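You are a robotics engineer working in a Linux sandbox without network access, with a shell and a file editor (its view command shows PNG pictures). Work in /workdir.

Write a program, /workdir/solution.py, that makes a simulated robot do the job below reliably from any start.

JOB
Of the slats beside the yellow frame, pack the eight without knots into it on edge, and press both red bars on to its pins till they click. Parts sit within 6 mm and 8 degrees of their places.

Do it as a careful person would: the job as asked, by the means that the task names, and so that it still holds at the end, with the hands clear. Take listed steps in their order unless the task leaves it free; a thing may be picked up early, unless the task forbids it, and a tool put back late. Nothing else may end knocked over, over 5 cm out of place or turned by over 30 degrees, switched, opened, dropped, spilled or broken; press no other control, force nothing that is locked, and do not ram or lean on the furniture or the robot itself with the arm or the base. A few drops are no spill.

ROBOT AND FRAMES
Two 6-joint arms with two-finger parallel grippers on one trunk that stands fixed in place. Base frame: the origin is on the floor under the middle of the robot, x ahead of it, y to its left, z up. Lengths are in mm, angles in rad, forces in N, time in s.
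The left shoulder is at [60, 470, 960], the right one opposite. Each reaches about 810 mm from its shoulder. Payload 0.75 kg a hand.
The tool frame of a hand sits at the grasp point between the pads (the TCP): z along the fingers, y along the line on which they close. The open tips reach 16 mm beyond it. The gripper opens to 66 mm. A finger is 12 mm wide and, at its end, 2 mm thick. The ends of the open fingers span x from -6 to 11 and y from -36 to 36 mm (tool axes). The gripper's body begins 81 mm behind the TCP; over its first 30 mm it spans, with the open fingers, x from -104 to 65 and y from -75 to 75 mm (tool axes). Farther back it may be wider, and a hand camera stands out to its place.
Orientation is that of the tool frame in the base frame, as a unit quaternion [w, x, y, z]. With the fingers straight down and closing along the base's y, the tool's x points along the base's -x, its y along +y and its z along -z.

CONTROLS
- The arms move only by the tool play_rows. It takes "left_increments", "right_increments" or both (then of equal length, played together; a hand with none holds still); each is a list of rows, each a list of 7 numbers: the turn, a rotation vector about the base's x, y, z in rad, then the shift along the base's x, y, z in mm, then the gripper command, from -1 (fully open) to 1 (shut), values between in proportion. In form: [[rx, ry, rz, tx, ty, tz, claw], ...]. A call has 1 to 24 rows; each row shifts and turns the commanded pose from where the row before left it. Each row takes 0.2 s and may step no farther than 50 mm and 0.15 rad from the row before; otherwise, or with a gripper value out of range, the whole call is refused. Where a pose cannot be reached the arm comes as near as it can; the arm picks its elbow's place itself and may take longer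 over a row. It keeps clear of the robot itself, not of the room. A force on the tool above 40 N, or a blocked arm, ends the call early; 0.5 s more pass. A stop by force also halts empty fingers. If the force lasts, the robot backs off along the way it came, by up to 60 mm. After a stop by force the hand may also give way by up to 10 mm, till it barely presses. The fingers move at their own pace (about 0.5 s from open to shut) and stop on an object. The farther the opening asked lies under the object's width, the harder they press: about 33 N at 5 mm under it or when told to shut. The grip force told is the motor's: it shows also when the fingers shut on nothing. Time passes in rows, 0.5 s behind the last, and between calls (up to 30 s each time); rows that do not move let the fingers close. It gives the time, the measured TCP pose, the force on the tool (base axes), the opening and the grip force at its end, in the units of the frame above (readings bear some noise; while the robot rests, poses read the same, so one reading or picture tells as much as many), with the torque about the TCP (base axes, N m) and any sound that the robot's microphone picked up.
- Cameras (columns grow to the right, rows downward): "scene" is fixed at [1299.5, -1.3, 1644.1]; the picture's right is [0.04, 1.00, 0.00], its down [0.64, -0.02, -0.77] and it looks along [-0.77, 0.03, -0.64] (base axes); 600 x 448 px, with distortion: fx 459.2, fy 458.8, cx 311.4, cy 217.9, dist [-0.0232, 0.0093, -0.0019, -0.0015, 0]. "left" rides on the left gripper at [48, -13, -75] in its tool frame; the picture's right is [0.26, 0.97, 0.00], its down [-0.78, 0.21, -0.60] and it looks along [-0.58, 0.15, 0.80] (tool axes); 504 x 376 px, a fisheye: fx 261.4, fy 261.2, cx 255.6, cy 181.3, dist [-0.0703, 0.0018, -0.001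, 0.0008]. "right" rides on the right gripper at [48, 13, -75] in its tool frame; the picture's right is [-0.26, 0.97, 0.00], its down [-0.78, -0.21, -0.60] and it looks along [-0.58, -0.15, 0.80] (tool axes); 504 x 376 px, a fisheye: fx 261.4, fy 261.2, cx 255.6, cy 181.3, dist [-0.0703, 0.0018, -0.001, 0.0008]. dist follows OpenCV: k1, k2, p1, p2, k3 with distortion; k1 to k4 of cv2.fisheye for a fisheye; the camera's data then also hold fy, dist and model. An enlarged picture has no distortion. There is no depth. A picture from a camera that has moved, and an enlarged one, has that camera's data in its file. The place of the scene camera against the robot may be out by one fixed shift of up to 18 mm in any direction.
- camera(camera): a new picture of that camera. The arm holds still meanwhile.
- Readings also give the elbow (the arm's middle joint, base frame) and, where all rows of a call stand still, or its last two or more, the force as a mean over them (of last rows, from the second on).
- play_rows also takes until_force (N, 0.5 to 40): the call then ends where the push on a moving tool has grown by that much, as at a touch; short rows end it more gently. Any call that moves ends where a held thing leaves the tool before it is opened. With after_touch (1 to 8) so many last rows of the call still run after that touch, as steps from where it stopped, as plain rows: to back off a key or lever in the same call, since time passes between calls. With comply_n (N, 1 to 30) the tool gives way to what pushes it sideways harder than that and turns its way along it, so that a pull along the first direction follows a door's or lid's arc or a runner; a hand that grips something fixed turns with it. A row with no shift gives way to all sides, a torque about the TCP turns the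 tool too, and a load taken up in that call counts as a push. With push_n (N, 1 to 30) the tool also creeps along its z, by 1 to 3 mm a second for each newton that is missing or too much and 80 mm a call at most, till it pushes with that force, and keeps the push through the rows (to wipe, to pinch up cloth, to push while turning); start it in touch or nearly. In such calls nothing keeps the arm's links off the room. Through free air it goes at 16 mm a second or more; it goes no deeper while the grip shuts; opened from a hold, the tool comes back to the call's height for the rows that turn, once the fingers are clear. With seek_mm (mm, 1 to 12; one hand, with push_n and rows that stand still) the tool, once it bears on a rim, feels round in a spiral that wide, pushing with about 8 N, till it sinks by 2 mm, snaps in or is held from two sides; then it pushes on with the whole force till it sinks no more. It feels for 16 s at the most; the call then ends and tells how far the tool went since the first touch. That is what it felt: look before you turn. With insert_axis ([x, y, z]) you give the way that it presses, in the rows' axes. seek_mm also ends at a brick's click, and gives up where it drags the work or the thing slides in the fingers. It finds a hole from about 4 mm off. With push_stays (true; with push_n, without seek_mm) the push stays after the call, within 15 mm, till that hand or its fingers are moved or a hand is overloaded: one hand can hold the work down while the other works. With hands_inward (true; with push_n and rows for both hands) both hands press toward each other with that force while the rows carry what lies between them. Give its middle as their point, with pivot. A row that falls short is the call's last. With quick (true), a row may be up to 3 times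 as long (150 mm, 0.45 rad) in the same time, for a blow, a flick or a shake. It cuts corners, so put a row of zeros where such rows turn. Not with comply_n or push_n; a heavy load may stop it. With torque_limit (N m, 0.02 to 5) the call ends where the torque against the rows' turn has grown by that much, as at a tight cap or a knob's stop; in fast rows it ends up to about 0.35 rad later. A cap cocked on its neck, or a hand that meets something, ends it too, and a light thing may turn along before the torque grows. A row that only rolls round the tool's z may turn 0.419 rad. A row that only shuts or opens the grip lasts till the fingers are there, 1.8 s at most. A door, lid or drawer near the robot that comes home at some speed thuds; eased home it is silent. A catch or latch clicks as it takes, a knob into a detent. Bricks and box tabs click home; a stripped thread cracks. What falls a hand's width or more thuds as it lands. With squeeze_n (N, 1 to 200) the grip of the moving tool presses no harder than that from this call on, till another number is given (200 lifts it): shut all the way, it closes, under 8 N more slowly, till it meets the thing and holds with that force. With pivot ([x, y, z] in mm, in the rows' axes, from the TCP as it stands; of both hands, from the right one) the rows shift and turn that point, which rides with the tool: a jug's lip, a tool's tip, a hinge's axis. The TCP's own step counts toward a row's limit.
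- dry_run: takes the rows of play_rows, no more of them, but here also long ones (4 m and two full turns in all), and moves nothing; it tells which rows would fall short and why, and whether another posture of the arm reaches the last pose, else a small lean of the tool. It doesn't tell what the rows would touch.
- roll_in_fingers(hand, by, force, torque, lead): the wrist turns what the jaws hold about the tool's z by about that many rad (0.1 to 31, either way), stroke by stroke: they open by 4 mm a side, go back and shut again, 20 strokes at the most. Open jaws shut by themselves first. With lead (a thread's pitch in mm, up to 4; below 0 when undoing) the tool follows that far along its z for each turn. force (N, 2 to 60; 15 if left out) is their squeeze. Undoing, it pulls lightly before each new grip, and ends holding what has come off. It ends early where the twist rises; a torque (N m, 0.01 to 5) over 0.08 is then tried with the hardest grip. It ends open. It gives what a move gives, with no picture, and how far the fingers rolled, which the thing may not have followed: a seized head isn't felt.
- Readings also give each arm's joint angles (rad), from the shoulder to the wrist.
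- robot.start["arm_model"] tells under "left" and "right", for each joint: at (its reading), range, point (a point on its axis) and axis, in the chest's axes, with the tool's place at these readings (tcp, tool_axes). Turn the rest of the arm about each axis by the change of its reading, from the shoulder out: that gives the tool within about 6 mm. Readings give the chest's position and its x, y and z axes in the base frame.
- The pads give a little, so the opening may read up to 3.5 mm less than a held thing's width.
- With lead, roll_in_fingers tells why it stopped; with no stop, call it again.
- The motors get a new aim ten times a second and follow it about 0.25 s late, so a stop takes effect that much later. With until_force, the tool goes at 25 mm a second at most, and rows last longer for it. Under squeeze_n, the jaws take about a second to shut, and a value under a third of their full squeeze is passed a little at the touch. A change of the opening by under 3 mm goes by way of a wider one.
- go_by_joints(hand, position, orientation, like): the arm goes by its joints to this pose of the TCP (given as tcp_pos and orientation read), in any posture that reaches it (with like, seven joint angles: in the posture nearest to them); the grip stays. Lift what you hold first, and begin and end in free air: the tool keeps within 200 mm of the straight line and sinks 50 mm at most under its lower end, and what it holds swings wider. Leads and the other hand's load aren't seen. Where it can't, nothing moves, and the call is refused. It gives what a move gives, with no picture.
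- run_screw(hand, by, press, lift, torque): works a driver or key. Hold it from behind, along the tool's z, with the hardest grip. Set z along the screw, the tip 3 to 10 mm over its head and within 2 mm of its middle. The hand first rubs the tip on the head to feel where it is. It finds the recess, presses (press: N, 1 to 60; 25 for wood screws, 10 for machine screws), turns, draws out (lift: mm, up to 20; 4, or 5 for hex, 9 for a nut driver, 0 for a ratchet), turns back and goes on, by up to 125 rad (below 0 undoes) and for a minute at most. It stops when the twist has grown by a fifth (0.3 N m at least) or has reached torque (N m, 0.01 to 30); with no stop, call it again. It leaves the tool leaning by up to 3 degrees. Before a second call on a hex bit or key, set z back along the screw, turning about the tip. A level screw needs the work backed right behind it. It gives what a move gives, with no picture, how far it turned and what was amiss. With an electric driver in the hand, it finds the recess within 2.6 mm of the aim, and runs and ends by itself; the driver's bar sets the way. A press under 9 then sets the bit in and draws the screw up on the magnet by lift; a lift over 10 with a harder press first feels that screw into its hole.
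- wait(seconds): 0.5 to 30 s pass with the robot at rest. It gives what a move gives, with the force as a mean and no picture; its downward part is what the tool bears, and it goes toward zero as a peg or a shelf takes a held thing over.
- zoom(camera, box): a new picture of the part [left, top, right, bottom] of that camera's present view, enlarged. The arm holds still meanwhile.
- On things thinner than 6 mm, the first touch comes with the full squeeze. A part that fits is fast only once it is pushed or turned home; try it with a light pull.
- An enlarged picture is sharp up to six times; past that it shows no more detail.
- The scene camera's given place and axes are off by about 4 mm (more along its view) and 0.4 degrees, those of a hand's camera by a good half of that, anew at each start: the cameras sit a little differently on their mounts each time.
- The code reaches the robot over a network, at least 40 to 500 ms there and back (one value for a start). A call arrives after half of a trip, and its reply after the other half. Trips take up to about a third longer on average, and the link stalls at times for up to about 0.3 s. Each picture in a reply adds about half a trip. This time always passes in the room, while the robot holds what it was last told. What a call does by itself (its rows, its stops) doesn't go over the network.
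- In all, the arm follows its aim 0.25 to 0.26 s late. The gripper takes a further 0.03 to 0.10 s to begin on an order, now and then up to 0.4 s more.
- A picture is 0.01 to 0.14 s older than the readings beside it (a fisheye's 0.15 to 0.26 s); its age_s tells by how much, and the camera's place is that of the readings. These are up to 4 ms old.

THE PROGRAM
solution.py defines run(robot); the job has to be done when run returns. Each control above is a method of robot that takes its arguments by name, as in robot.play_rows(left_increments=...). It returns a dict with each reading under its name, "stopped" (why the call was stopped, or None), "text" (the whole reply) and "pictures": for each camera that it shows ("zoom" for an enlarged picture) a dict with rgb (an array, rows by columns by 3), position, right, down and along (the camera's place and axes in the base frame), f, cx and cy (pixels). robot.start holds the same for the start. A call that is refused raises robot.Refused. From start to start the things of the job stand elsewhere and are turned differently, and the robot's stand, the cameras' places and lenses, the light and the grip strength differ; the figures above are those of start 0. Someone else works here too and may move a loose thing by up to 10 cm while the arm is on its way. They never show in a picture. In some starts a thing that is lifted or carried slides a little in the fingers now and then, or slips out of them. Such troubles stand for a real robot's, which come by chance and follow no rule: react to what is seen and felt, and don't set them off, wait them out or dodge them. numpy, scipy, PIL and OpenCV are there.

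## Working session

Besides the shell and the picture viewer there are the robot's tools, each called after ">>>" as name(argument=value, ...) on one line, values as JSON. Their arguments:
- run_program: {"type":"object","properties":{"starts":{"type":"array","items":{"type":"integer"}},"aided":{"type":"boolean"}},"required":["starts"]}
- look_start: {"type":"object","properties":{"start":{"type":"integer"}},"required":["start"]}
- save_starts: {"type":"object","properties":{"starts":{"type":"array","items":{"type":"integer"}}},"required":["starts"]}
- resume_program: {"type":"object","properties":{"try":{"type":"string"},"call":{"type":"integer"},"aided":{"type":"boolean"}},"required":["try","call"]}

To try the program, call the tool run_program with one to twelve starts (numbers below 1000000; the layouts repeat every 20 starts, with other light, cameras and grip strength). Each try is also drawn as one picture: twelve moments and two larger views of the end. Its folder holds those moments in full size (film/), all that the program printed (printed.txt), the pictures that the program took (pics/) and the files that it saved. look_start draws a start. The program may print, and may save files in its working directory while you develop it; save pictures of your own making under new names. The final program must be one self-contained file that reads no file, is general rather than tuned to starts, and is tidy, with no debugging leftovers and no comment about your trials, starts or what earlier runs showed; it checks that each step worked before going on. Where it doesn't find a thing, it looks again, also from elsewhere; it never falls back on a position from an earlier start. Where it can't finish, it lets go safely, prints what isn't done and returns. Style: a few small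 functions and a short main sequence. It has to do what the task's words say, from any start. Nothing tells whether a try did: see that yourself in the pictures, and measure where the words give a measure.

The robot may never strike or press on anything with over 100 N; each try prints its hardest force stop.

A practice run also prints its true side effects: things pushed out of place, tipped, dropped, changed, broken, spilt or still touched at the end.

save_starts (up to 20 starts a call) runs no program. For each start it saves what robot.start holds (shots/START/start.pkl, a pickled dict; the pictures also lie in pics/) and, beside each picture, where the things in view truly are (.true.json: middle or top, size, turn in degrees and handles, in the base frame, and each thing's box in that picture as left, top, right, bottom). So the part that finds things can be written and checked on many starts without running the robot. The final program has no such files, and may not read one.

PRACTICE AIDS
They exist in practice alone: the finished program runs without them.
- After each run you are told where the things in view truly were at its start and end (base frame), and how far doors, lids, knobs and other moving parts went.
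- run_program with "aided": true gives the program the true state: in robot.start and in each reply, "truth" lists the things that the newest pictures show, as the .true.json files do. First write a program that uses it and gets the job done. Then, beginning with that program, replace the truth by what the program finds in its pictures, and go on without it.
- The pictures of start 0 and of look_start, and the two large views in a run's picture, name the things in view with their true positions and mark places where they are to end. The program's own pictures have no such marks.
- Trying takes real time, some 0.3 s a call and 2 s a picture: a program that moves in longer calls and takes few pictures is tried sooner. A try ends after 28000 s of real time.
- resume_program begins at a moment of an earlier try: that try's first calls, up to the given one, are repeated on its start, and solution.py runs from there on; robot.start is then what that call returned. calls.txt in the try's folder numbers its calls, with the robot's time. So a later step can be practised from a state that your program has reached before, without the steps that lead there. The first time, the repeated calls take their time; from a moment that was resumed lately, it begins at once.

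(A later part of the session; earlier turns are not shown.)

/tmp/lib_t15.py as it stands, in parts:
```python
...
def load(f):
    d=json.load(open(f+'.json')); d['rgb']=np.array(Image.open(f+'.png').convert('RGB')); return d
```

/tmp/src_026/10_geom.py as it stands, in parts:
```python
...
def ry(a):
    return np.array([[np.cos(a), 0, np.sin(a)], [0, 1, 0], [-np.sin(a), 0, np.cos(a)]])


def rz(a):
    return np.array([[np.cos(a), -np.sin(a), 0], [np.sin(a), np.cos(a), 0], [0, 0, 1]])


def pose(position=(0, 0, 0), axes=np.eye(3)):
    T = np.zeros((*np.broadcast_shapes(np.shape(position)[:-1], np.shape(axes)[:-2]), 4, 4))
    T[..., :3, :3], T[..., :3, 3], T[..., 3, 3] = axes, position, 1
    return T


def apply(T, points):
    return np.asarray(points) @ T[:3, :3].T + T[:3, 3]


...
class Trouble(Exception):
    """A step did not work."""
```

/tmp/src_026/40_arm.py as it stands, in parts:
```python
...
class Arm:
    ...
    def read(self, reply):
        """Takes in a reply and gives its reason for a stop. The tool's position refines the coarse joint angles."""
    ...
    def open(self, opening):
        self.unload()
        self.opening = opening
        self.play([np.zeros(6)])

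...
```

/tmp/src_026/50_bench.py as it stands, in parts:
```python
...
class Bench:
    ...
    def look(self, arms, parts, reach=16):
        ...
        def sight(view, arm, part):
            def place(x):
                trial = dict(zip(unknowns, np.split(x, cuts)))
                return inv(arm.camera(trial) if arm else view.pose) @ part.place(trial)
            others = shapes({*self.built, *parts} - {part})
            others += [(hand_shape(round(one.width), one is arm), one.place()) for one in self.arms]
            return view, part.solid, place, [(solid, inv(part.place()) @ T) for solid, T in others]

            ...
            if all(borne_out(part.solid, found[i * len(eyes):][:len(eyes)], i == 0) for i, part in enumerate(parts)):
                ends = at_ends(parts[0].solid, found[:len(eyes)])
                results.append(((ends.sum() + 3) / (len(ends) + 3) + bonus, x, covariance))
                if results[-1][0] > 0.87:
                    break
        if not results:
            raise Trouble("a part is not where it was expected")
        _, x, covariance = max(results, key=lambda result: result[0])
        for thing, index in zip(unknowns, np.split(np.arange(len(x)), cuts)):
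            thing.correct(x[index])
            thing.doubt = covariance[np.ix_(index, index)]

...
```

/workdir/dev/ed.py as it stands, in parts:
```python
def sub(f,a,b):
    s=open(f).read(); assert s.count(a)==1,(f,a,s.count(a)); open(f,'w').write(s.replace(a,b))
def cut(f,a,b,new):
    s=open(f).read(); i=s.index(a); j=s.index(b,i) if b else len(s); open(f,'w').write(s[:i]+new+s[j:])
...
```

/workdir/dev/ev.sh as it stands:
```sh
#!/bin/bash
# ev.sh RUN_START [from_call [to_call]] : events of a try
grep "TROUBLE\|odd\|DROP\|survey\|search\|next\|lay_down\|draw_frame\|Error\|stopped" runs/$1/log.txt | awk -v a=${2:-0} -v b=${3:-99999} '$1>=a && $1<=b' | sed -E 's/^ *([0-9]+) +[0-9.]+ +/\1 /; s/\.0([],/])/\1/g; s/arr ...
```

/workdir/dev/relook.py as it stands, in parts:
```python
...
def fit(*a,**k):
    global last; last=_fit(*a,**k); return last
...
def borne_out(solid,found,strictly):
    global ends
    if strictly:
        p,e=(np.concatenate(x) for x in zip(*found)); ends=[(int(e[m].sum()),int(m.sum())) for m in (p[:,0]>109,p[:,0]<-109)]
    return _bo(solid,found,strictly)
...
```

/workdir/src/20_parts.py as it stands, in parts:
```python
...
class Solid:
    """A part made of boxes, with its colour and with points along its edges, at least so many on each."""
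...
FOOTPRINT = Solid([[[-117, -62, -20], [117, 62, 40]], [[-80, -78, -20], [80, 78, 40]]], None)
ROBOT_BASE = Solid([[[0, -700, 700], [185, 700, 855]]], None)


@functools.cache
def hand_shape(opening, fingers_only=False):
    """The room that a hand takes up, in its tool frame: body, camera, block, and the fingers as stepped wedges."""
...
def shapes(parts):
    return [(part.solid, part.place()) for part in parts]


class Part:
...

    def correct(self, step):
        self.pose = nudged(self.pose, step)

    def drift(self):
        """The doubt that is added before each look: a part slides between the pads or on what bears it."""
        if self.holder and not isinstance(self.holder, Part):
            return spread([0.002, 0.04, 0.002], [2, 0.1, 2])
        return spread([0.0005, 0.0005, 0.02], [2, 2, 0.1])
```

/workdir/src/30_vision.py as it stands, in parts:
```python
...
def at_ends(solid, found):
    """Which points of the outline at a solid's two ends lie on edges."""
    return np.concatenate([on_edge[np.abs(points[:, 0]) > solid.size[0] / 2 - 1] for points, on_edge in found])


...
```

View /tmp/m.png

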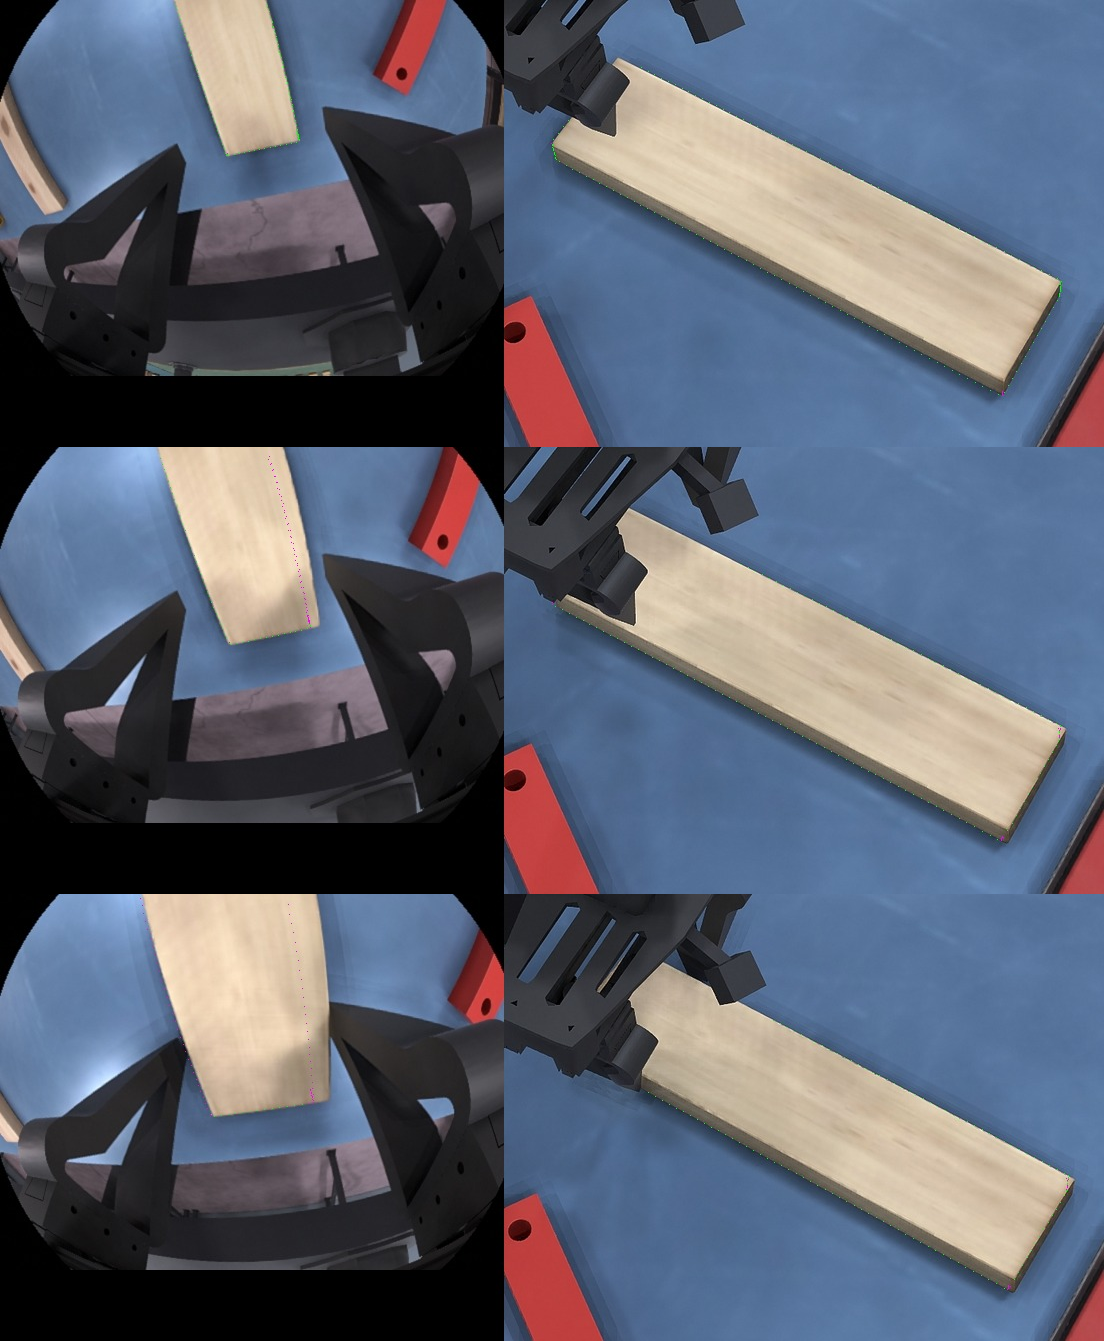

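```bash
cd /workdir; awk '($1>=432 && $1<=455) || ($1>=467 && $1<=474) || ($1>=504 && $1<=572) || ($1>=595 && $1<=625)' runs/026_start135/log.txt | grep -v REPLY | cut -c1-200; grep -c "try3" runs/026_start*/log.txt; grep -c "try[12]" runs/026_start*/log.txt
```

```text
 432  907.5 next slat [ 419.8 -342.9  804.6] 0 0 
 432  907.5 == pack 5
 432  907.5 == pick 5 right
 436  916.4 look063 pick try3/4 r 102/110 145/149 ends 80/91 cam [ 3.5 -0.4  0.  -6.3 -8.5  0.9] slat[-0.  -0.3 -0.2 -1.3  1.3 -2.1]
 437  920.5   move r [ 0.1  0.2 -0.4  0.9  1.3 -0.5] F [1.9 1.3 3.3] w 58.5
 439  920.5 look064 pick r 70/82 130/134 ends 72/87 cam [-0.3  0.2 -0.1 -0.2  3.1  1.5] slat[-0.   0.1  0.1 -0.6  0.5 -1.3]
 442  924.7   settle r 3 [ 0.1  0.  -0.1  0.8  0.5 -0.4]
 443  926.5   move r [-0.1 -0.2 -0.2  1.5 -0.8  1. ] F [1.8 0.7 3.4] w 58.5
 445  926.5 look065 pick try3/4 r 72/76 77/81 ends 60/68 cam [-2.7  0.5 -0.1  2.8  5.9  1. ] slat[-0.1  0.1 -0.  -0.6  0.3 -1.1]
 446  929.0   shut r 49.4 31.3 [-0.1  0.2  0.1 -0.7 -0.2 -0.6]
 447  930.8   move r [-0.1 -0.1  0.2  1.9  0.6 -0.5] F [ 0.  -0.1 -5.2] w 49.4
 447  930.8 == hand_over 5 right left
 453  945.0 look066 hand_over try3/4 l 133/134 56/61 40/113 ends 61/108 cam [ 1.   0.2 -0.5 -0.8 -2.9 -2.2] slat[0. 0. 0. 0. 0. 0.]
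 453  945.0 TROUBLE hand_over a part is not where it was expected ('r', array([ 532. , -120.1,  920.8]))
 455  952.2   open l 41.1 [ 0.3  0.  -0.1 -0.4  0.2 -2.3]
 467  973.5 survey [2, 2, 2] [437.2  42.8 797.2] 2.1
 467  973.5 next slat [ 414.5 -343.3  900.3] -1 1 held
 467  973.5 == pack 5
 467  973.5 == hand_over 5 right left
 473  996.1 look067 hand_over try0/4 l 128/131 57/62 11/74 ends 44/94 cam [ 0.5  0.6  0.4 -4.6 -2.9 -3. ] slat[0. 0. 0. 0. 0. 0.]
 473  996.1 TROUBLE hand_over a part is not where it was expected ('r', array([ 531. , -124.7,  921.1]))
 504 1087.0 survey [3, 2, 2] [437.2  42.8 797.3] 2.1
 504 1087.0 next slat [ 451.1 -304.6  805.2] 179 1 
 504 1087.0 == pack 5
 504 1087.0 == pick 5 right
 508 1127.3 look068 pick try3/4 r 74/81 142/148 ends 73/86 cam [-2.9  0.5 -0.1 -0.7  8.8  6.6] slat[-2.6  0.8  0.5 -2.5  2.8 -5.3]
 509 1132.2   move r [ 0.3 -0.   0.2 -0.8  0.8  0.9] F [2.6 0.1 3.3] w 59.1
 511 1132.2 look069 pick r 78/84 145/151 ends 75/87 cam [ 0.7 -0.2 -0.1 -0.6 -1.   0.2] slat[ 0.2  0.1  0.1 -0.4  0.4 -0.8]
 516 1138.5   settle r 5 [-0.2  0.2 -0.1  1.3 -0.4  0.9]
 517 1140.3   move r [ 0.2  0.2 -0.2 -0.9  2.2  1. ] F [1.7 0.  5.7] w 58.8
 519 1140.3 look070 pick r 68/79 122/128 ends 74/84 cam [ 0.2  0.  -0.1 -0.2  0.   0.2] slat[ 0.1  0.   0.2 -0.1  0.4 -0.2]
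 520 1142.2   shut r 49.5 30.4 [ 0.1 -0.1  0.2 -0.1  1.2 -0.1]
 521 1144.0   move r [ 0.2 -0.4 -0.   1.   1.6  2. ] F [-0.2 -0.2 -6.4] w 49.5
 521 1144.0 == hand_over 5 right left
 527 1158.6 look071 hand_over try0/4 l 132/134 56/65 33/111 ends 59/114 cam [ -1.9   0.1  -1.3   5.2   2.  -10.3] slat[0. 0. 0. 0. 0. 0.]
 527 1158.6 TROUBLE hand_over a part is not where it was expected ('r', array([ 532. , -124.6,  920.5]))
 529 1165.5   open l 41.3 [ 0.2 -0.1  0.3  1.   0.8 -2.1]
 534 1179.7 == lay_down 5 right
 539 1196.2   open r 59.1 [ 0.  -0.  -0.3 -0.3  1.2 -0.2]
 557 1250.9 search -299 7
 558 1250.9 survey [3, 2, 2] [437.2  42.7 797.3] 2.1
 558 1250.9 next slat [ 453.  -298.1  802. ] 0 0 
 558 1250.9 == pack 5
 558 1250.9 == pick 5 right
 562 1293.2 look072 pick r 110/114 169/179 ends 72/86 cam [ 3.4 -0.1  0.1  1.7 -9.8 -0.4] slat[-2.4 -0.3 -0.2 -0.1  0.5 -1. ]
 563 1296.1   move r [-0.1  0.   0.  -0.2 -0.1 -0.4] F [-0.5 -0.2  3.4] w 59.3
 565 1296.1 look073 pick try3/4 r 77/80 166/171 ends 63/71 cam [-2.8 -0.2 -0.1  1.9  7.5  2.1] slat[ 0.6  0.4  0.2 -1.   0.9 -1.9]
 566 1298.9   settle r 1 [ 0.1 -0.2 -0.1  1.6  0.6  1.9]
 567 1300.7   move r [ 0.3 -0.1 -0.2 -1.   0.9  0.7] F [1.8 0.8 3.9] w 59.3
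 569 1300.7 look074 pick r 74/77 122/125 ends 47/53 cam [-0.2  0.1  0.1  0.1  1.5 -0. ] slat[ 0.   0.   0.  -0.1  0.1 -0.2]
 570 1302.8   shut r 0.0 23.6 [-0.1  0.  -0.   0.1 -0.9 -0.4]
 570 1302.8 TROUBLE pick the right hand shut to 0 mm, not 50
 572 1303.9   open l 47.1 [-0.3 -0.1  0.1  1.7 -0.1  1.5]
 595 1371.7 survey [3, 2, 2] [437.2  42.7 797.3] 2.1
 595 1371.7 next slat [ 450.8 -287.2  800.9] -4 2 
 595 1371.7 == pack 5
 595 1371.7 == pick 5 right
 599 1414.2 look075 pick r 111/114 169/181 ends 73/88 cam [ 2.2  0.  -0.1 -0.5 -7.2 -0.1] slat[-1.3 -0.  -0.1  0.3  0.1 -0.1]
 600 1417.4   move r [ 0.2  0.1 -0.1 -0.5  0.   0.6] F [2.5 0.8 3.4] w 58.6
 602 1417.4 look076 pick r 78/83 164/173 ends 63/77 cam [-0.4 -0.3 -0.1 -0.1  0.3  1.1] slat[ 0.3  0.1  0.  -0.3  0.3 -0.6]
 604 1420.7   settle r 2 [ 0.   0.1 -0.  -0.6  0.3 -0.9]
 605 1422.5   move r [ 0.1 -0.   0.1 -0.6  0.2  1. ] F [1.8 1.  3.2] w 58.6
 607 1422.5 look077 pick r 72/77 123/128 ends 43/53 cam [-0.4 -0.  -0.1  0.4  0.5  0.9] slat[ 0.2  0.   0.1 -0.1  0.  -0.4]
 608 1424.3   shut r 49.6 31.2 [ 0.  -0.1 -0.1  0.1 -0.  -0.4]
 609 1426.2   move r [ 0.5 -0.2 -0.2  0.8  1.5  1. ] F [ 1.8  0.9 -5.9] w 49.6
 609 1426.2 == hand_over 5 right left
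 615 1442.1 look078 hand_over l 115/127 57/62 140/171 ends 82/94 cam [ -2.3  -1.1  -1.3   6.5  -1.9 -10.3] slat[ 0.2  0.1 -0.2  0.4  0.1  1.5]
 617 1447.3   settle l 2 [ 0.1 -0.3  0.1 -0.3  0.   1.6]
 619 1447.3 look079 hand_over l 128/167 128/171 ends 69/72 cam [-0.2 -0.2  0.1 -0.2 -0.7  0.4] slat[ 0.1 -0.1  0.1  0.  -0.   0.7]
 624 1453.9   settle l 5 [ 0.3  0.1  0.1 -0.4  1.2 -4.1]
 625 1455.1   shut l 14.3 31.1 [-0.1  0.6  0.3 -0.   0.1  0. ]
runs/026_start135/log.txt:10
runs/026_start139/log.txt:2
runs/026_start151/log.txt:5
runs/026_start200/log.txt:3
runs/026_start202/log.txt:14
runs/026_start203/log.txt:1
runs/026_start204/log.txt:3
runs/026_start209/log.txt:5
runs/026_start212/log.txt:3
runs/026_start214/log.txt:15
runs/026_start217/log.txt:7
runs/026_start218/log.txt:2
runs/026_start135/log.txt:1
runs/026_start139/log.txt:0
runs/026_start151/log.txt:1
runs/026_start200/log.txt:0
runs/026_start202/log.txt:0
runs/026_start203/log.txt:1
runs/026_start204/log.txt:0
runs/026_start209/log.txt:0
runs/026_start212/log.txt:1
runs/026_start214/log.txt:0
runs/026_start217/log.txt:0
runs/026_start218/log.txt:1
```

```bash
cd /workdir/runs/026_start135; python -c "
from PIL import Image
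ims=[Image.open(f'look{n:03d}.jpg') for n in (66,72,74)]
W=Image.new('RGB',(max(i.width for i in ims),sum(i.height for i in ims)));o=0
for i in ims: W.paste(i,(0,o));o+=i.height
W.save('/tmp/m.png');print(W.size)"
```

```text
(1608, 1341)
```

View /tmp/m.png

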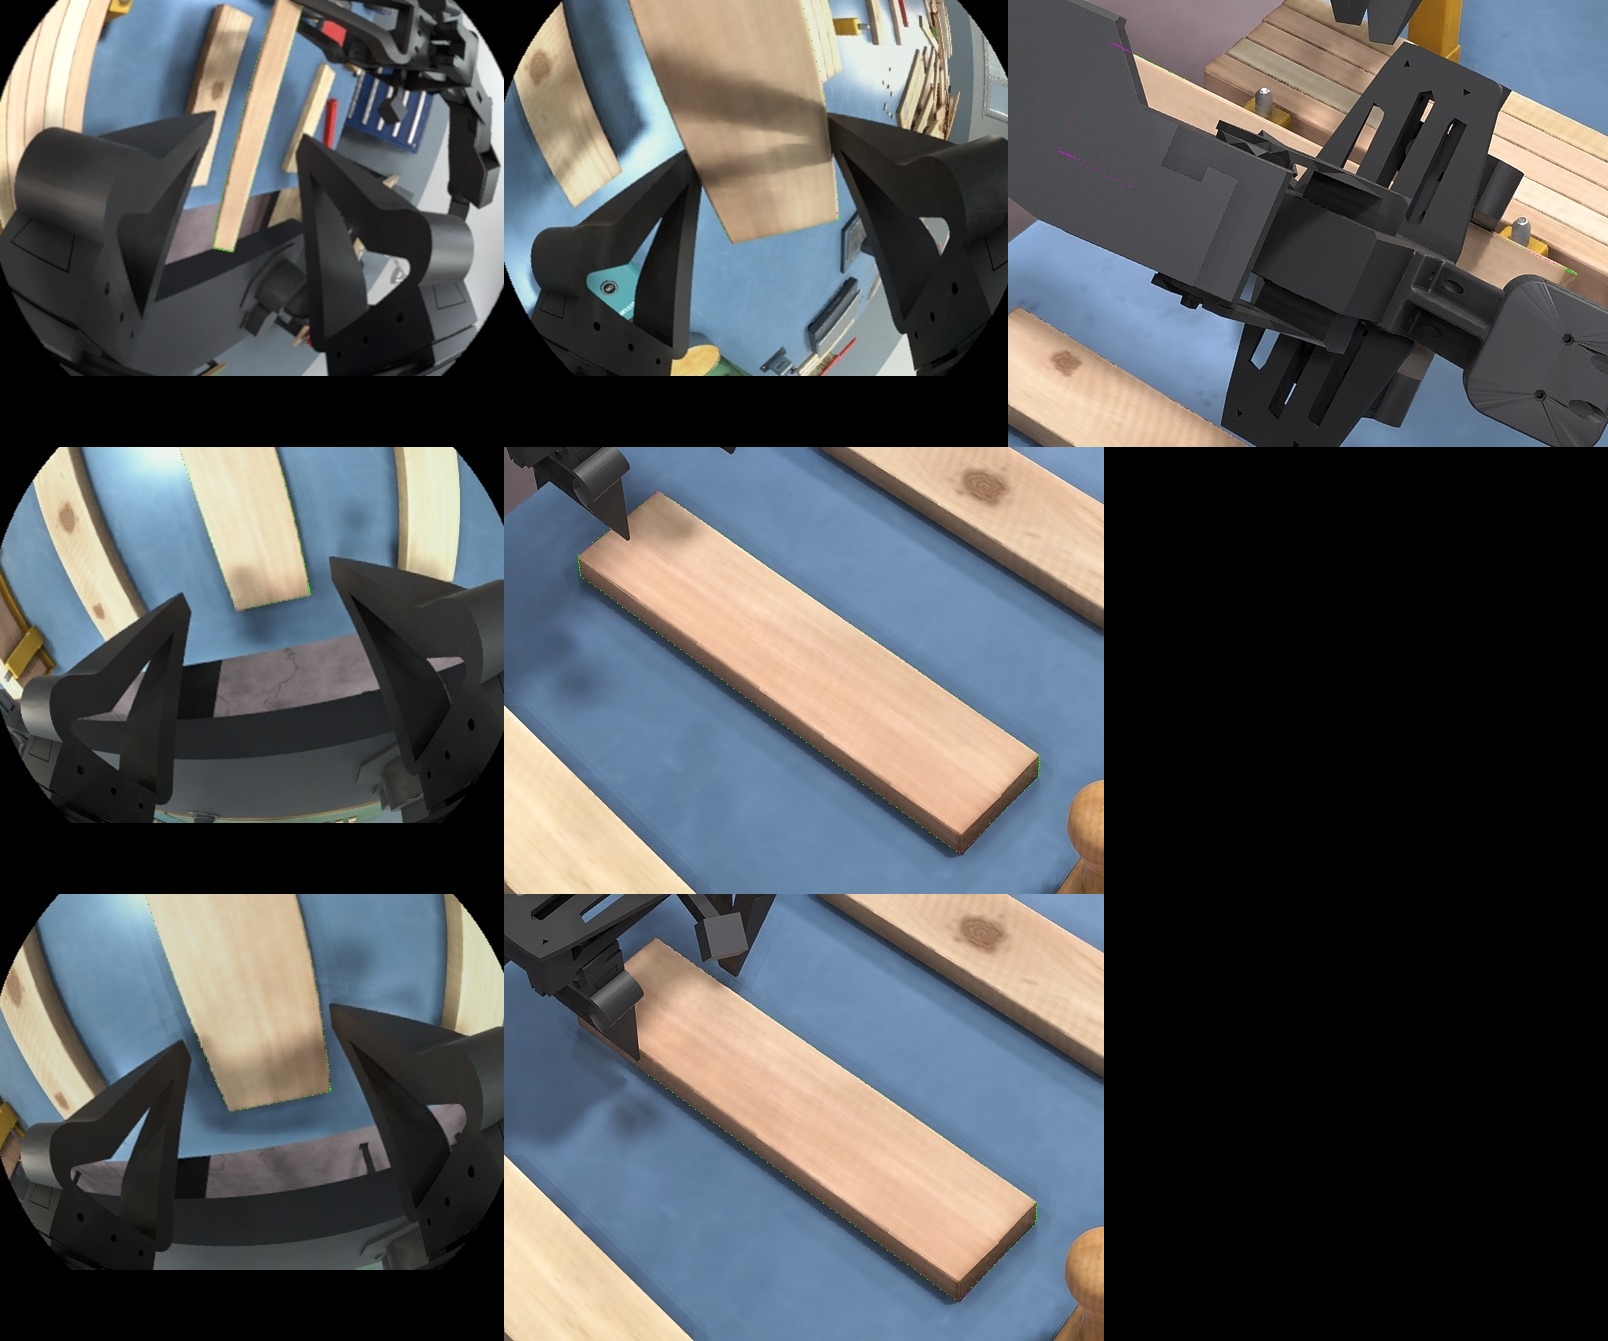

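```bash
cd /workdir; grep -A1 "try[12]" runs/026_start*/log.txt | grep -v "^--" | cut -c5-240; for s in 139 202 203 204 212 218; do echo "--- $s"; dev/ev.sh 026_start$s | grep -A3 "TROUBLE" | grep -v "^--"; done; cat /tmp/t31.txt | tail -30
```

```text
/026_start135/log.txt: 195  424.9 look029 pick try1/2 l 90/97 160/188 ends 83/95 cam [ 0.1  0.2  0.5 -0.8 -0.6 -0.6] slat[-0.1 -0.1 -0.4 -0.2  0.4  0.2]
/026_start135/log.txt- 196  428.2   move l [-0.4 -0.5  0.2  1.9  0.9  0.2] F [ 1.8 -0.4  3.3] w 58.9
/026_start151/log.txt: 369  797.4 look052 stand try2/4 r 60/73 97/109 88/100 273/297 34/34 40/40 ends 25/38 73/75 13/13 cam [-0.   0.1  0.2  3.5  0.3 -0. ] slat[-0.  -0.2  0.1 -4.1 -0.  -1.3] frame[-0.  0. -0.  0. -0.  0.] pack[-0.   0.
/026_start151/log.txt- 369  797.4      in frame [-4.5 -7.8 40.8] [0.3 0.  0.2]
/026_start203/log.txt: 606 1269.8 look088 let_go try2/3 l 128/130 61/68 145/172 192/215 128/130 96/132 ends 38/43 48/50 30/31 cam [ 0.2 -0.1 -0.2  1.4 -0.2 -1.4] slat[-0.1 -0.1  0.  -1.2 -0.8 -0.4] frame[ 0.   0.   0.   0.  -0.2  0. ] p
/026_start203/log.txt- 606 1269.8      in frame [-1.2 49.7 39.6] [-0.1 -0.1  0. ]
/026_start212/log.txt: 189  510.5 look026 hand_over try1/4 l 95/118 44/56 74/78 ends 113/133 cam [ 0.   0.3  0.2 -2.4 -0.6 -0.6] slat[-0.  -0.2  0.1 -1.7  0.1 -0.6]
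/026_start212/log.txt- 190  520.3   settle l 1 [-0.3  0.   0.1  0.6  0.3 -0.2]
/026_start218/log.txt: 342  737.0 look051 pick try1/2 l 116/129 114/161 ends 79/86 cam [-0.1 -0.  -0.1 -0.7  1.9  1. ] slat[-0.  -0.  -0.1 -0.8  1.5 -0.9]
/026_start218/log.txt- 343  740.6   move l [-0.2 -0.5 -0.1  0.4 -1.2  1. ] F [1.5 0.3 2. ] w 58.7
--- 139
45 TROUBLE pick a part is not where it was expected
66 survey [8, 2, 2] [514.4 83.2 811.8] -0.4
66 next slat [554.7 202.1 818.9] -6 0 
98 == draw_frame_near 0 [-20. 80.] 11
--- 202
297 TROUBLE pick a part slipped out of the right hand
318 survey [5, 2, 2] [458.2 86.3 800.1] -1.1
318 next slat [ 420.4 -213.1 807.6] -6 0 
381 next slat [401.8 465.1 807.6] -1 0 
726 TROUBLE hand_over a part slipped out of the right hand
747 survey [0, 2, 1] [457.8 86.3 799.9] -1.0
747 next bar [ 447.1 -527.6 807.9] -5 0 
--- 203
313 TROUBLE pick a part slipped out of the left hand
334 survey [5, 2, 2] [483.4 132.3 815.1] -6.2
334 next slat [490.7 425.4 822.7] -1 0 
421 next slat [498.2 518.2 822.8] 5 0 
624 TROUBLE pick a part is not where it was expected
645 survey [1, 2, 2] [483.4 132. 814.9] -6.2
645 next slat [ 473.9 -368. 822.8] 0 0 
702 next bar [554.2 587.7 823. ] -3 0 
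720 TROUBLE clip a part slipped out of the left hand
741 survey [0, 2, 2] [483.3 132.1 814.8] -6.2
741 next bar [565.6 625.5 822.9] 14 0 
813 next bar [ 474. -551.1 823. ] -64 0 
--- 204
--- 212
149 TROUBLE pick a part is not where it was expected
169 survey [7, 2, 2] [ 399.8 -103.9 806.9] 3.1
169 next slat [ 355.5 -294.5 814.1] -2 0 
245 next slat [ 403.6 -391.2 814.1] 7 0 
--- 218
704 TROUBLE pick a part is not where it was expected
725 survey [0, 2, 1] [440.4 91.9 803.3] 1.3
725 next bar [ 395.5 -543.1 811.4] 25 0 
736 TROUBLE pick a part is not where it was expected
s-543:14 761 survey [0, 2, 1] [440.4 91.9 803.2] 1.3
761 next bar [ 395.2 -543.6 811.7] 25 2 
```

```bash
cd /workdir; pkill -f t31.py; head -12 runs/026_start204/log.txt | cut -c1-200; awk '($1>=695 && $1<=706) || ($1>=725 && $1<=738) || ($1>=761 && $1<=775)' runs/026_start218/log.txt | grep -v REPLY | cut -c1-200; grep -B3 TROUBLE runs/026_start{139,203,212}/log.txt | grep look | cut -c1-200
```

```text
  11   33.0 look001 calibrate l 344/380 519/611 ends 123/126 cam [ 2.5  0.9  1.7 -6.2 -6.3 -2.4] frame[-0.  -0.  -0.   0.2  0.1  0.1]
  14   41.1 look002 calibrate try0/4 l 123/583 102/608 ends 2/158 cam [-0.3  0.  -0.2 -2.1  2.7 -0.5] frame[0. 0. 0. 0. 0. 0.]
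  15   49.4   open l 65.9 [ 0.1  0.2  0.1 -0.4  0.7 -1.5]
  17   52.7   open r 66.0 [ 0.1 -0.2  0.1 -1.1 -0.1 -0.7]
  30   86.1 look003 calibrate l 345/410 510/620 ends 118/123 cam [ 0.3  0.   0.1 -0.4 -0.6  0.6] frame[-0.  -0.  -0.   0.2  0.   0. ]
  33   93.9 look004 calibrate l 517/562 508/620 ends 151/159 cam [-0.1 -0.1 -0.   1.3 -2.3 -1.3] frame[ 0.  -0.   0.   0.2  0.   0.1]
  36  100.5 look005 calibrate l 479/537 498/615 ends 123/128 cam [-0.2 -0.2  0.1  2.  -0.9  1.1] frame[-0.   0.  -0.  -0.1 -0.  -0.1]
  42  119.6 look006 calibrate r 337/364 509/620 ends 110/126 cam [ 2.5  0.3  3.1 -8.9 -4.8  4.9] frame[-0.  -0.   0.   0.1  0.   0. ]
  45  127.2 look007 calibrate r 491/526 513/620 ends 152/163 cam [-0.3 -0.3  0.1 -1.9 -3.1 -0.1] frame[0.  0.  0.  0.1 0.  0. ]
  48  133.8 look008 calibrate r 445/458 510/620 ends 121/128 cam [-0.3 -0.  -0.1  0.3 -1.7 -2.1] frame[ 0. -0.  0.  0.  0.  0.]
  57  147.5 survey [8, 2, 2] [298.2  61.6 803.4] 0.2
  57  147.5 next slat [387.4 197.4 810.7] 4 0 
 696 1430.4 look102 pick r 98/104 0/0 ends 26/32 cam [-0.1  0.  -0.   0.1  0.2 -0.4] bar[-0.  -0.   0.  -0.   0.   0.1]
 701 1437.0   settle r 5 [-0.1  0.4  0.  -0.8  0.4 -1.8]
 702 1438.8   move r [ 0.  -0.1 -0.2  0.4  1.3  0.4] F [1.7 1.  3.3] w 33.5
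 704 1438.8 look103 pick try0/4 r 89/93 0/60 ends 27/73 cam [-0.2  0.1 -0.2  0.   0.4  0.2] bar[0. 0. 0. 0. 0. 0.]
 704 1438.8 TROUBLE pick a part is not where it was expected
 706 1442.4   open l 46.1 [ 0.1  0.2 -0.6 -1.4  1.3 -0.1]
 725 1462.3 survey [0, 2, 1] [440.4  91.9 803.3] 1.3
 725 1462.3 next bar [ 395.5 -543.1  811.4] 25 0 
 725 1462.3 == clip 8
 725 1462.3 == pick 8 right
 729 1502.5 look104 pick r 109/115 0/0 ends 26/32 cam [-0.1 -0.   0.2  0.6  0.3 -0. ] bar[-0.  -0.  -0.2  0.2  0.2 -0. ]
 730 1505.8   move r [-0.3 -0.1 -0.2 -0.2  0.9  0.8] F [ 0.8 -0.3  1.9] w 33.4
 732 1505.8 look105 pick r 98/104 0/0 ends 26/32 cam [-0.1  0.  -0.2 -0.1  0.6 -0.1] bar[-0.  -0.   0.1 -0.2  0.1  0. ]
 733 1508.1   settle r 1 [-0.   0.2  0.3 -0.1  0.3 -0.9]
 734 1510.0   move r [-0.  -0.   0.3  0.3  0.2  0.7] F [ 1.  -0.8  3.1] w 33.4
 736 1510.0 look106 pick try0/4 r 89/93 0/60 ends 27/73 cam [-0.1  0.1  0.   0.1  0.2  0.3] bar[0. 0. 0. 0. 0. 0.]
 736 1510.0 TROUBLE pick a part is not where it was expected
 738 1513.7   open l 52.1 [ 0.   0.2 -0.  -0.5 -0.1 -0.3]
 761 1579.9 survey [0, 2, 1] [440.4  91.9 803.2] 1.3
 761 1579.9 next bar [ 395.2 -543.6  811.7] 25 2 
 761 1579.9 == clip 8
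 761 1579.9 == pick 8 right
 765 1618.4 look107 pick r 108/114 0/0 ends 27/33 cam [-0.2 -0.2  0.1 -0.1  1.1 -1.1] bar[-0.1 -0.3 -0.1  0.1  0.6  0.7]
 766 1621.6   move r [ 0.1  0.1  0.  -0.5  0.7  0.4] F [-0.2  1.3  1.4] w 33.2
 768 1621.6 look108 pick r 99/104 0/0 ends 27/32 cam [-0.3  0.2 -0.1  0.4  0.9  0.4] bar[-0.3  0.1  0.1 -0.1  0.1 -0. ]
 770 1625.2   settle r 2 [-0.   0.1  0.   0.2  0.5  0.1]
 771 1627.0   move r [-0.  -0.   0.1  0.5  0.9  0.7] F [-0.9  0.1  1.8] w 33.2
 773 1627.0 look109 pick try0/4 r 84/94 29/64 ends 45/73 cam [ 0.2  0.   0.1  0.4 -0.7  0.9] bar[ 0.2  0.  -0.   0.7 -0.3 -0.6]
 774 1630.8   shut r 23.5 22.1 [-0.3 -0.  -0.  -0.  -0.8 -1.3]
 775 1632.6   move r [ 0.3 -0.5  0.1  1.4  0.5  1.2] F [ 0.4  0.3 -6.3] w 23.5
 775 1632.6 == hand_over 8 right left
runs/026_start139/log.txt-  42  172.1 look007 pick l 82/103 130/196 ends 94/113 cam [-0.2  0.   0.2 -0.   0.4 -0. ] slat[ 0.  -0.  -0.2 -0.1 -1.  -0.2]
runs/026_start139/log.txt-  45  175.8 look008 pick try0/4 l 0/74 1/187 ends 1/102 cam [ 0.  0. -0.  0.  0.  0.] slat[0. 0. 0. 0. 0. 0.]
runs/026_start203/log.txt- 311  659.3 look045 pick l 88/92 107/132 ends 71/80 cam [-0.   0.1  0.  -0.1  0.3  0.4] slat[-0.   0.  -0.1 -0.1  0.1 -0.1]
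runs/026_start203/log.txt- 621 1317.7 look090 pick r 95/97 112/124 ends 59/69 cam [ 0.2 -0.1  0.  -0.3  1.3  0.2] slat[-0.  -0.  -0.  -0.6 -0.1  0. ]
runs/026_start203/log.txt- 624 1320.6 look091 pick try0/4 r 0/91 0/111 ends 0/68 cam [0. 0. 0. 0. 0. 0.] slat[0. 0. 0. 0. 0. 0.]
runs/026_start212/log.txt- 146  397.1 look021 pick r 89/95 85/89 ends 54/63 cam [ 0.1  0.   0.1 -0.9  1.8  0.5] slat[ 0.   0.  -0.1 -0.6  0.5 -0.3]
runs/026_start212/log.txt- 149  401.2 look022 pick try0/4 r 0/91 0/67 ends 0/59 cam [0. 0. 0. 0. 0. 0.] slat[0. 0. 0. 0. 0. 0.]
```

```bash
cd /workdir/runs; python -c "
from PIL import Image
ims=[Image.open(f) for f in ('026_start218/look102.jpg','026_start218/look103.jpg','026_start204/look002.jpg')]
W=Image.new('RGB',(max(i.width for i in ims),sum(i.height for i in ims)));o=0
for i in ims: W.paste(i,(0,o));o+=i.height
W.save('/tmp/m.png');print(W.size)"; cat 026_start204/printed.txt; python - <<'E'
import pickle
s=pickle.load(open('/workdir/shots/100/start.pkl','rb'))
m=s['arm_model']['left']; print(m['point'], m['tcp'])
E
```

```text
(1104, 1341)
a part is not where it was expected
[[60.0, 470.0, -48.0], [60.0, 470.0, 0.0], [60.0, 470.0, 0.0], [148.6, 356.4, 269.8], [271.5, 198.8, 262.9], [333.0, 120.0, 259.4], [331.8, 121.5, 154.7]] [330.9, 122.8, 59.7]
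```

View /tmp/m.png

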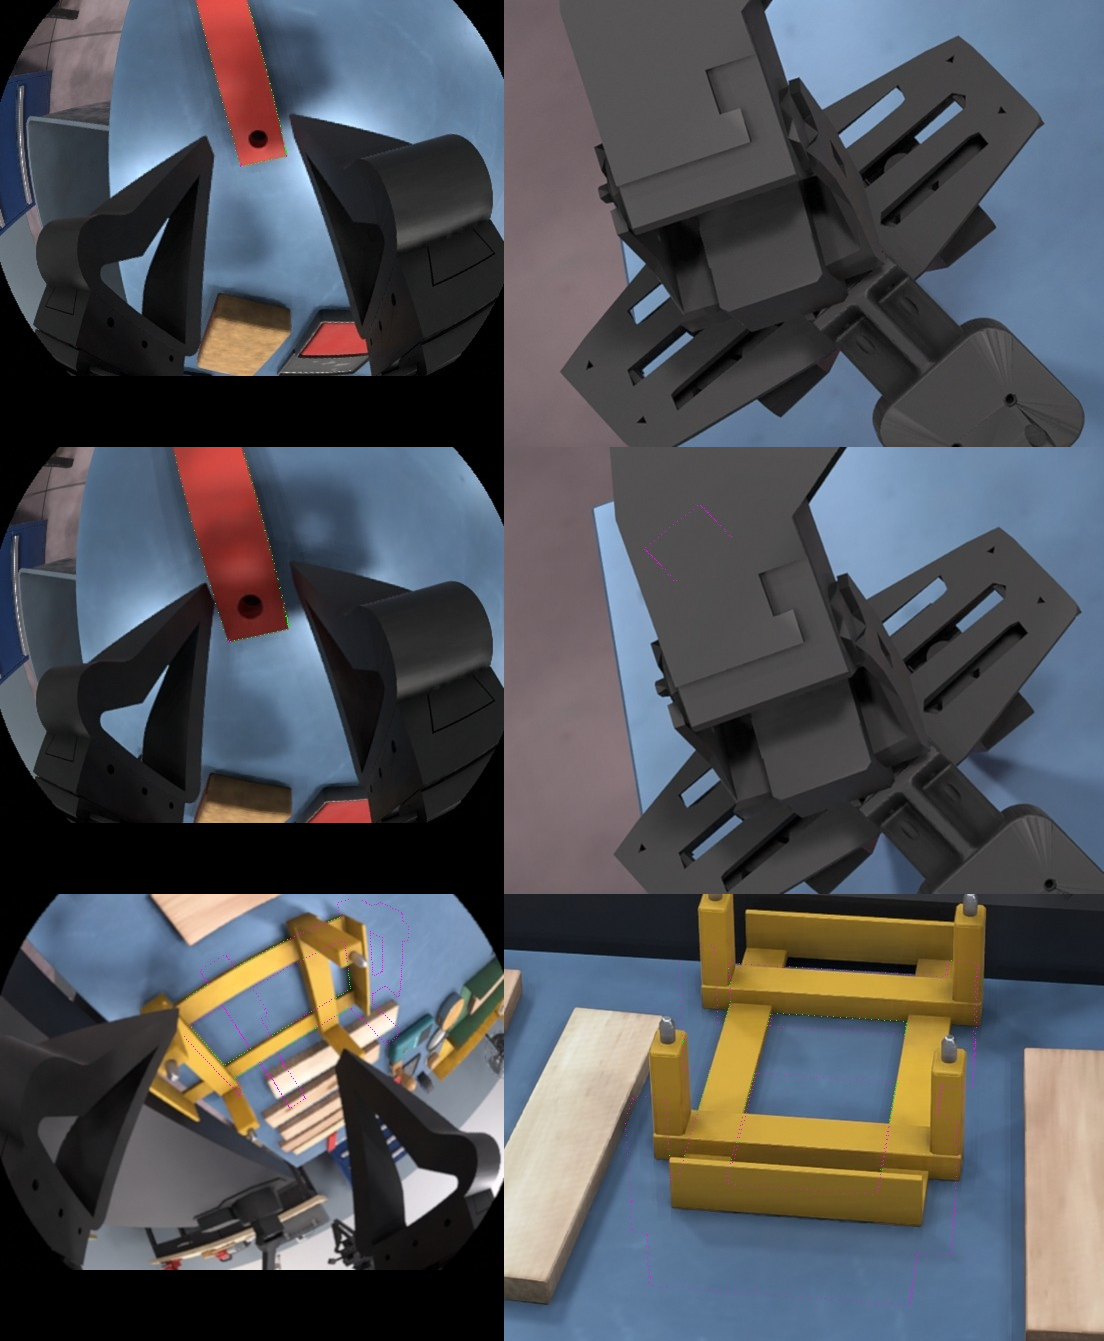

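```bash
cd /workdir; cat dev/ed.py; cat dev/relook.py; ls runs/026_start218/pics | sed -n 1,12p; python - <<'E'
exec(open('dev/ed.py').read())
sub(P, '''ROBOT_BASE = Solid([[[0, -700, 700], [185, 700, 855]]], None)
''', '''ROBOT_BASE = Solid([[[0, -700, 700], [185, 700, 855]]], None)
FOREARM = Solid([[[-42, -42, -330], [42, 42, 42]]], None)
''')
sub(A, '''    def correct(self, step):
        self.errors = self.errors + step
''', '''    def shapes(self, own_view):
        """What of the arm can hide things from a camera, as (solid, pose); from its own camera, only the fingers."""
        forearm = pose(apply(self.place(), [0, 0, -self.links[2]]), rz(-self.side * self.q[0]) @ ry(self.q[1:3].sum()))
        return [(hand_shape(round(self.width), own_view), self.place()), (FOREARM, forearm)]

    def correct(self, step):
        self.errors = self.errors + step
''')
cut(B, '''            others = shapes({*self.built, *parts} - {part})''', '''        for thing, index in zip(unknowns''', '''            others = shapes({*self.built, *parts} - {part}) + [shape for one in self.arms for shape in one.shapes(one is arm)]
            return view, part.solid, place, [(solid, inv(part.place()) @ T) for solid, T in others]

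        def attempt(slide, widen):
            """Fits with the first part slid along itself, or with more drift. Gives how well its ends match, or 0."""
            doubt = block_diag(*(thing.doubt + widen ** 2 * thing.drift() for thing in unknowns))
            expected = np.pad(slide * parts[0].pose[:3, 0], (3, len(doubt) - 6))
            x, covariance, found = fit([sight(*eye, part) for part in parts for eye in eyes], expected, doubt, reach * widen)
            holds = all(borne_out(part.solid, found[i * len(eyes):][:len(eyes)], i == 0) for i, part in enumerate(parts))
            ends = at_ends(parts[0].solid, found[:len(eyes)])
            return holds * ((ends.sum() + 3) / (len(ends) + 3) - abs(slide) / 140), x, covariance

        best = attempt(0, 1)
        if best[0] < 0.82:
            best = max(best, attempt(7, 1), attempt(-7, 1), key=lambda result: result[0])
        merit, x, covariance = best if best[0] else attempt(0, 2.5)
        if not merit:
            raise Trouble("a part is not where it was expected")
''')
E
grep -n "def look" -A42 src/50_bench.py
```

```text
def sub(f,a,b):
    s=open(f).read(); assert s.count(a)==1,(f,a,s.count(a)); open(f,'w').write(s.replace(a,b))
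def cut(f,a,b,new):
    s=open(f).read(); i=s.index(a); j=s.index(b,i) if b else len(s); open(f,'w').write(s[:i]+new+s[j:])
P,V,A,B,N,S='src/20_parts.py src/30_vision.py src/40_arm.py src/50_bench.py src/60_plan.py src/70_steps.py'.split()
# rebuilds the looks over the frame (stand, tuck_in) of a dev run offline
exec(open('dev/replay.py').read())
def nums(s): return np.array([float(v) for v in re.findall(r'-?\d+\.?\d*',s)])
def cases(r):
    d=f'runs/{r}'; log=open(d+'/log.txt').read().splitlines(); J=np.loadtxt(d+'/joints.txt')
    pics=sorted((int(os.path.basename(f).split('_')[0]),f[:-4]) for f in glob.glob(d+'/pics/*.png'))
    pics=dict(zip([int(l.split()[0]) for l in open(d+'/calls.txt') if l.split()[-1] in ('camera','zoom')],[f for n,f in pics if n]))
    states=sorted(int(f.split('_')[-1][:-4]) for f in glob.glob(d+'/state_*.pkl')); out=[]; seen={}
    for l,m in zip(log,log[1:]):
        w=l.split()
        if len(w)>4 and w[2].startswith('look') and w[3] in('stand','tuck_in'):
            c=int(w[0]); before=max(s for s in states if s<c); after=[s for s in states if s>c]
            if after: k=seen[before]=seen.get(before,-1)+1; out.append(dict(r=r,name=w[2],who=w[3],k=k,call=c,before=before,after=after[0],rel=nums(m.split('in frame')[1]),hand=pics[c-1],zoom=pics[c],q={s:J[(J[:,0]<c)&(J[:,1]==s)][-1,16:22] for s in(1,-1)}))
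    return out
def setup(c):
    b0=restore(f"runs/{c['r']}/state_{c['before']}.pkl"); b=restore(f"runs/{c['r']}/state_{c['after']}.pkl"); b.set_packed(b0.packed); a=b.placer
    for x in b.arms: x.q=c['q'][x.side]; x.width=66
    a.width=14; rel=nudged(pose(c['rel'][:3],EDGE),np.r_[np.radians(c['rel'][3:]),0,0,0])
    slat=Part(SLAT,inv(a.place())@b.frame.pose@rel,spread([0.01,0.03,0.01],[2,0.5,2]) if c['k']==0 else spread(0.003,0.5),a)
    b.picture=lambda cam:View(load(c['hand']),b.gains[cam]); b.zoom=lambda p:View(load(c['zoom']),b.gains['scene'])
    return b,a,slat
_fit=fit
def fit(*a,**k):
    global last; last=_fit(*a,**k); return last
_bo=borne_out
def borne_out(solid,found,strictly):
    global ends
    if strictly:
        p,e=(np.concatenate(x) for x in zip(*found)); ends=[(int(e[m].sum()),int(m.sum())) for m in (p[:,0]>109,p[:,0]<-109)]
    return _bo(solid,found,strictly)
def trial(c,shifts=(-6,0,6)):
    out=[]
    for d in shifts:
        b,a,slat=setup(c); slat.pose=slat.pose@pose([d,0,0])
        try: b.look([a],[slat,*b.built],16 if c['k']==0 else 6); T=inv(b.frame.pose)@slat.place(); out.append((T[:3,3]-c['rel'][:3],ends))
        except Trouble: out.append((np.full(3,np.nan),ends))
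    return out
000_left.json
000_left.png
000_right.json
000_right.png
000_scene.json
000_scene.png
009_scene.json
009_scene.png
010_zoom.json
010_zoom.png
013_left.json
013_left.png
159:    def look(self, arms, parts, reach=16):
160-        """Corrects the parts' poses and the arms' errors from the arms' cameras and an enlarged scene picture."""
161-        eyes = [(self.picture(arm.hand), arm) for arm in arms]
162-        eyes.append((self.zoom(np.vstack([part.corners() for part in parts])), None))
163-        unknowns = list(dict.fromkeys([*parts, *arms, *(part.holder for part in parts if part.holder)]))
164-        cuts = np.cumsum([len(thing.doubt) for thing in unknowns])[:-1]
165-
166-        def sight(view, arm, part):
167-            def place(x):
168-                trial = dict(zip(unknowns, np.split(x, cuts)))
169-                return inv(arm.camera(trial) if arm else view.pose) @ part.place(trial)
170-            others = shapes({*self.built, *parts} - {part}) + [shape for one in self.arms for shape in one.shapes(one is arm)]
171-            return view, part.solid, place, [(solid, inv(part.place()) @ T) for solid, T in others]
172-
173-        def attempt(slide, widen):
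174-            """Fits with the first part slid along itself, or with more drift. Gives how well its ends match, or 0."""
175-            doubt = block_diag(*(thing.doubt + widen ** 2 * thing.drift() for thing in unknowns))
176-            expected = np.pad(slide * parts[0].pose[:3, 0], (3, len(doubt) - 6))
177-            x, covariance, found = fit([sight(*eye, part) for part in parts for eye in eyes], expected, doubt, reach * widen)
178-            holds = all(borne_out(part.solid, found[i * len(eyes):][:len(eyes)], i == 0) for i, part in enumerate(parts))
179-            ends = at_ends(parts[0].solid, found[:len(eyes)])
180-            return holds * ((ends.sum() + 3) / (len(ends) + 3) - abs(slide) / 140), x, covariance
181-
182-        best = attempt(0, 1)
183-        if best[0] < 0.82:
184-            best = max(best, attempt(7, 1), attempt(-7, 1), key=lambda result: result[0])
185-        merit, x, covariance = best if best[0] else attempt(0, 2.5)
186-        if not merit:
187-            raise Trouble("a part is not where it was expected")
188-        for thing, index in zip(unknowns, np.split(np.arange(len(x)), cuts)):
189-            thing.correct(x[index])
190-            thing.doubt = covariance[np.ix_(index, index)]
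191-
192-    def calibrate(self, arm):
193-        """Looks at the frame with the hand turned in different ways, which shows the arm's errors."""
194-        way = self.frame.pose[:3, 3] - arm.shoulder[:3, 3]
195-        heading = rz(np.arctan2(way[1], way[0]))
196-        for back, lean, roll, reach in (170, 0.1, 0, 50), (130, 0.5, 1.3, 25), (60, 0.6, 2.5, 25):
197-            axes = heading @ ry(-lean) @ rz(-arm.side * roll) @ DOWN
198-            spots = [pose(self.frame.pose[:3, 3] + heading @ [-back - more, 0, 125], axes) for more in range(0, 300, 20)]
199-            arm.travel(next((T for T in spots if arm.strain(T) < 1), spots[-1]), self.level)
200-            self.look([arm], [self.frame], reach)
201-        self.park(arm)
```

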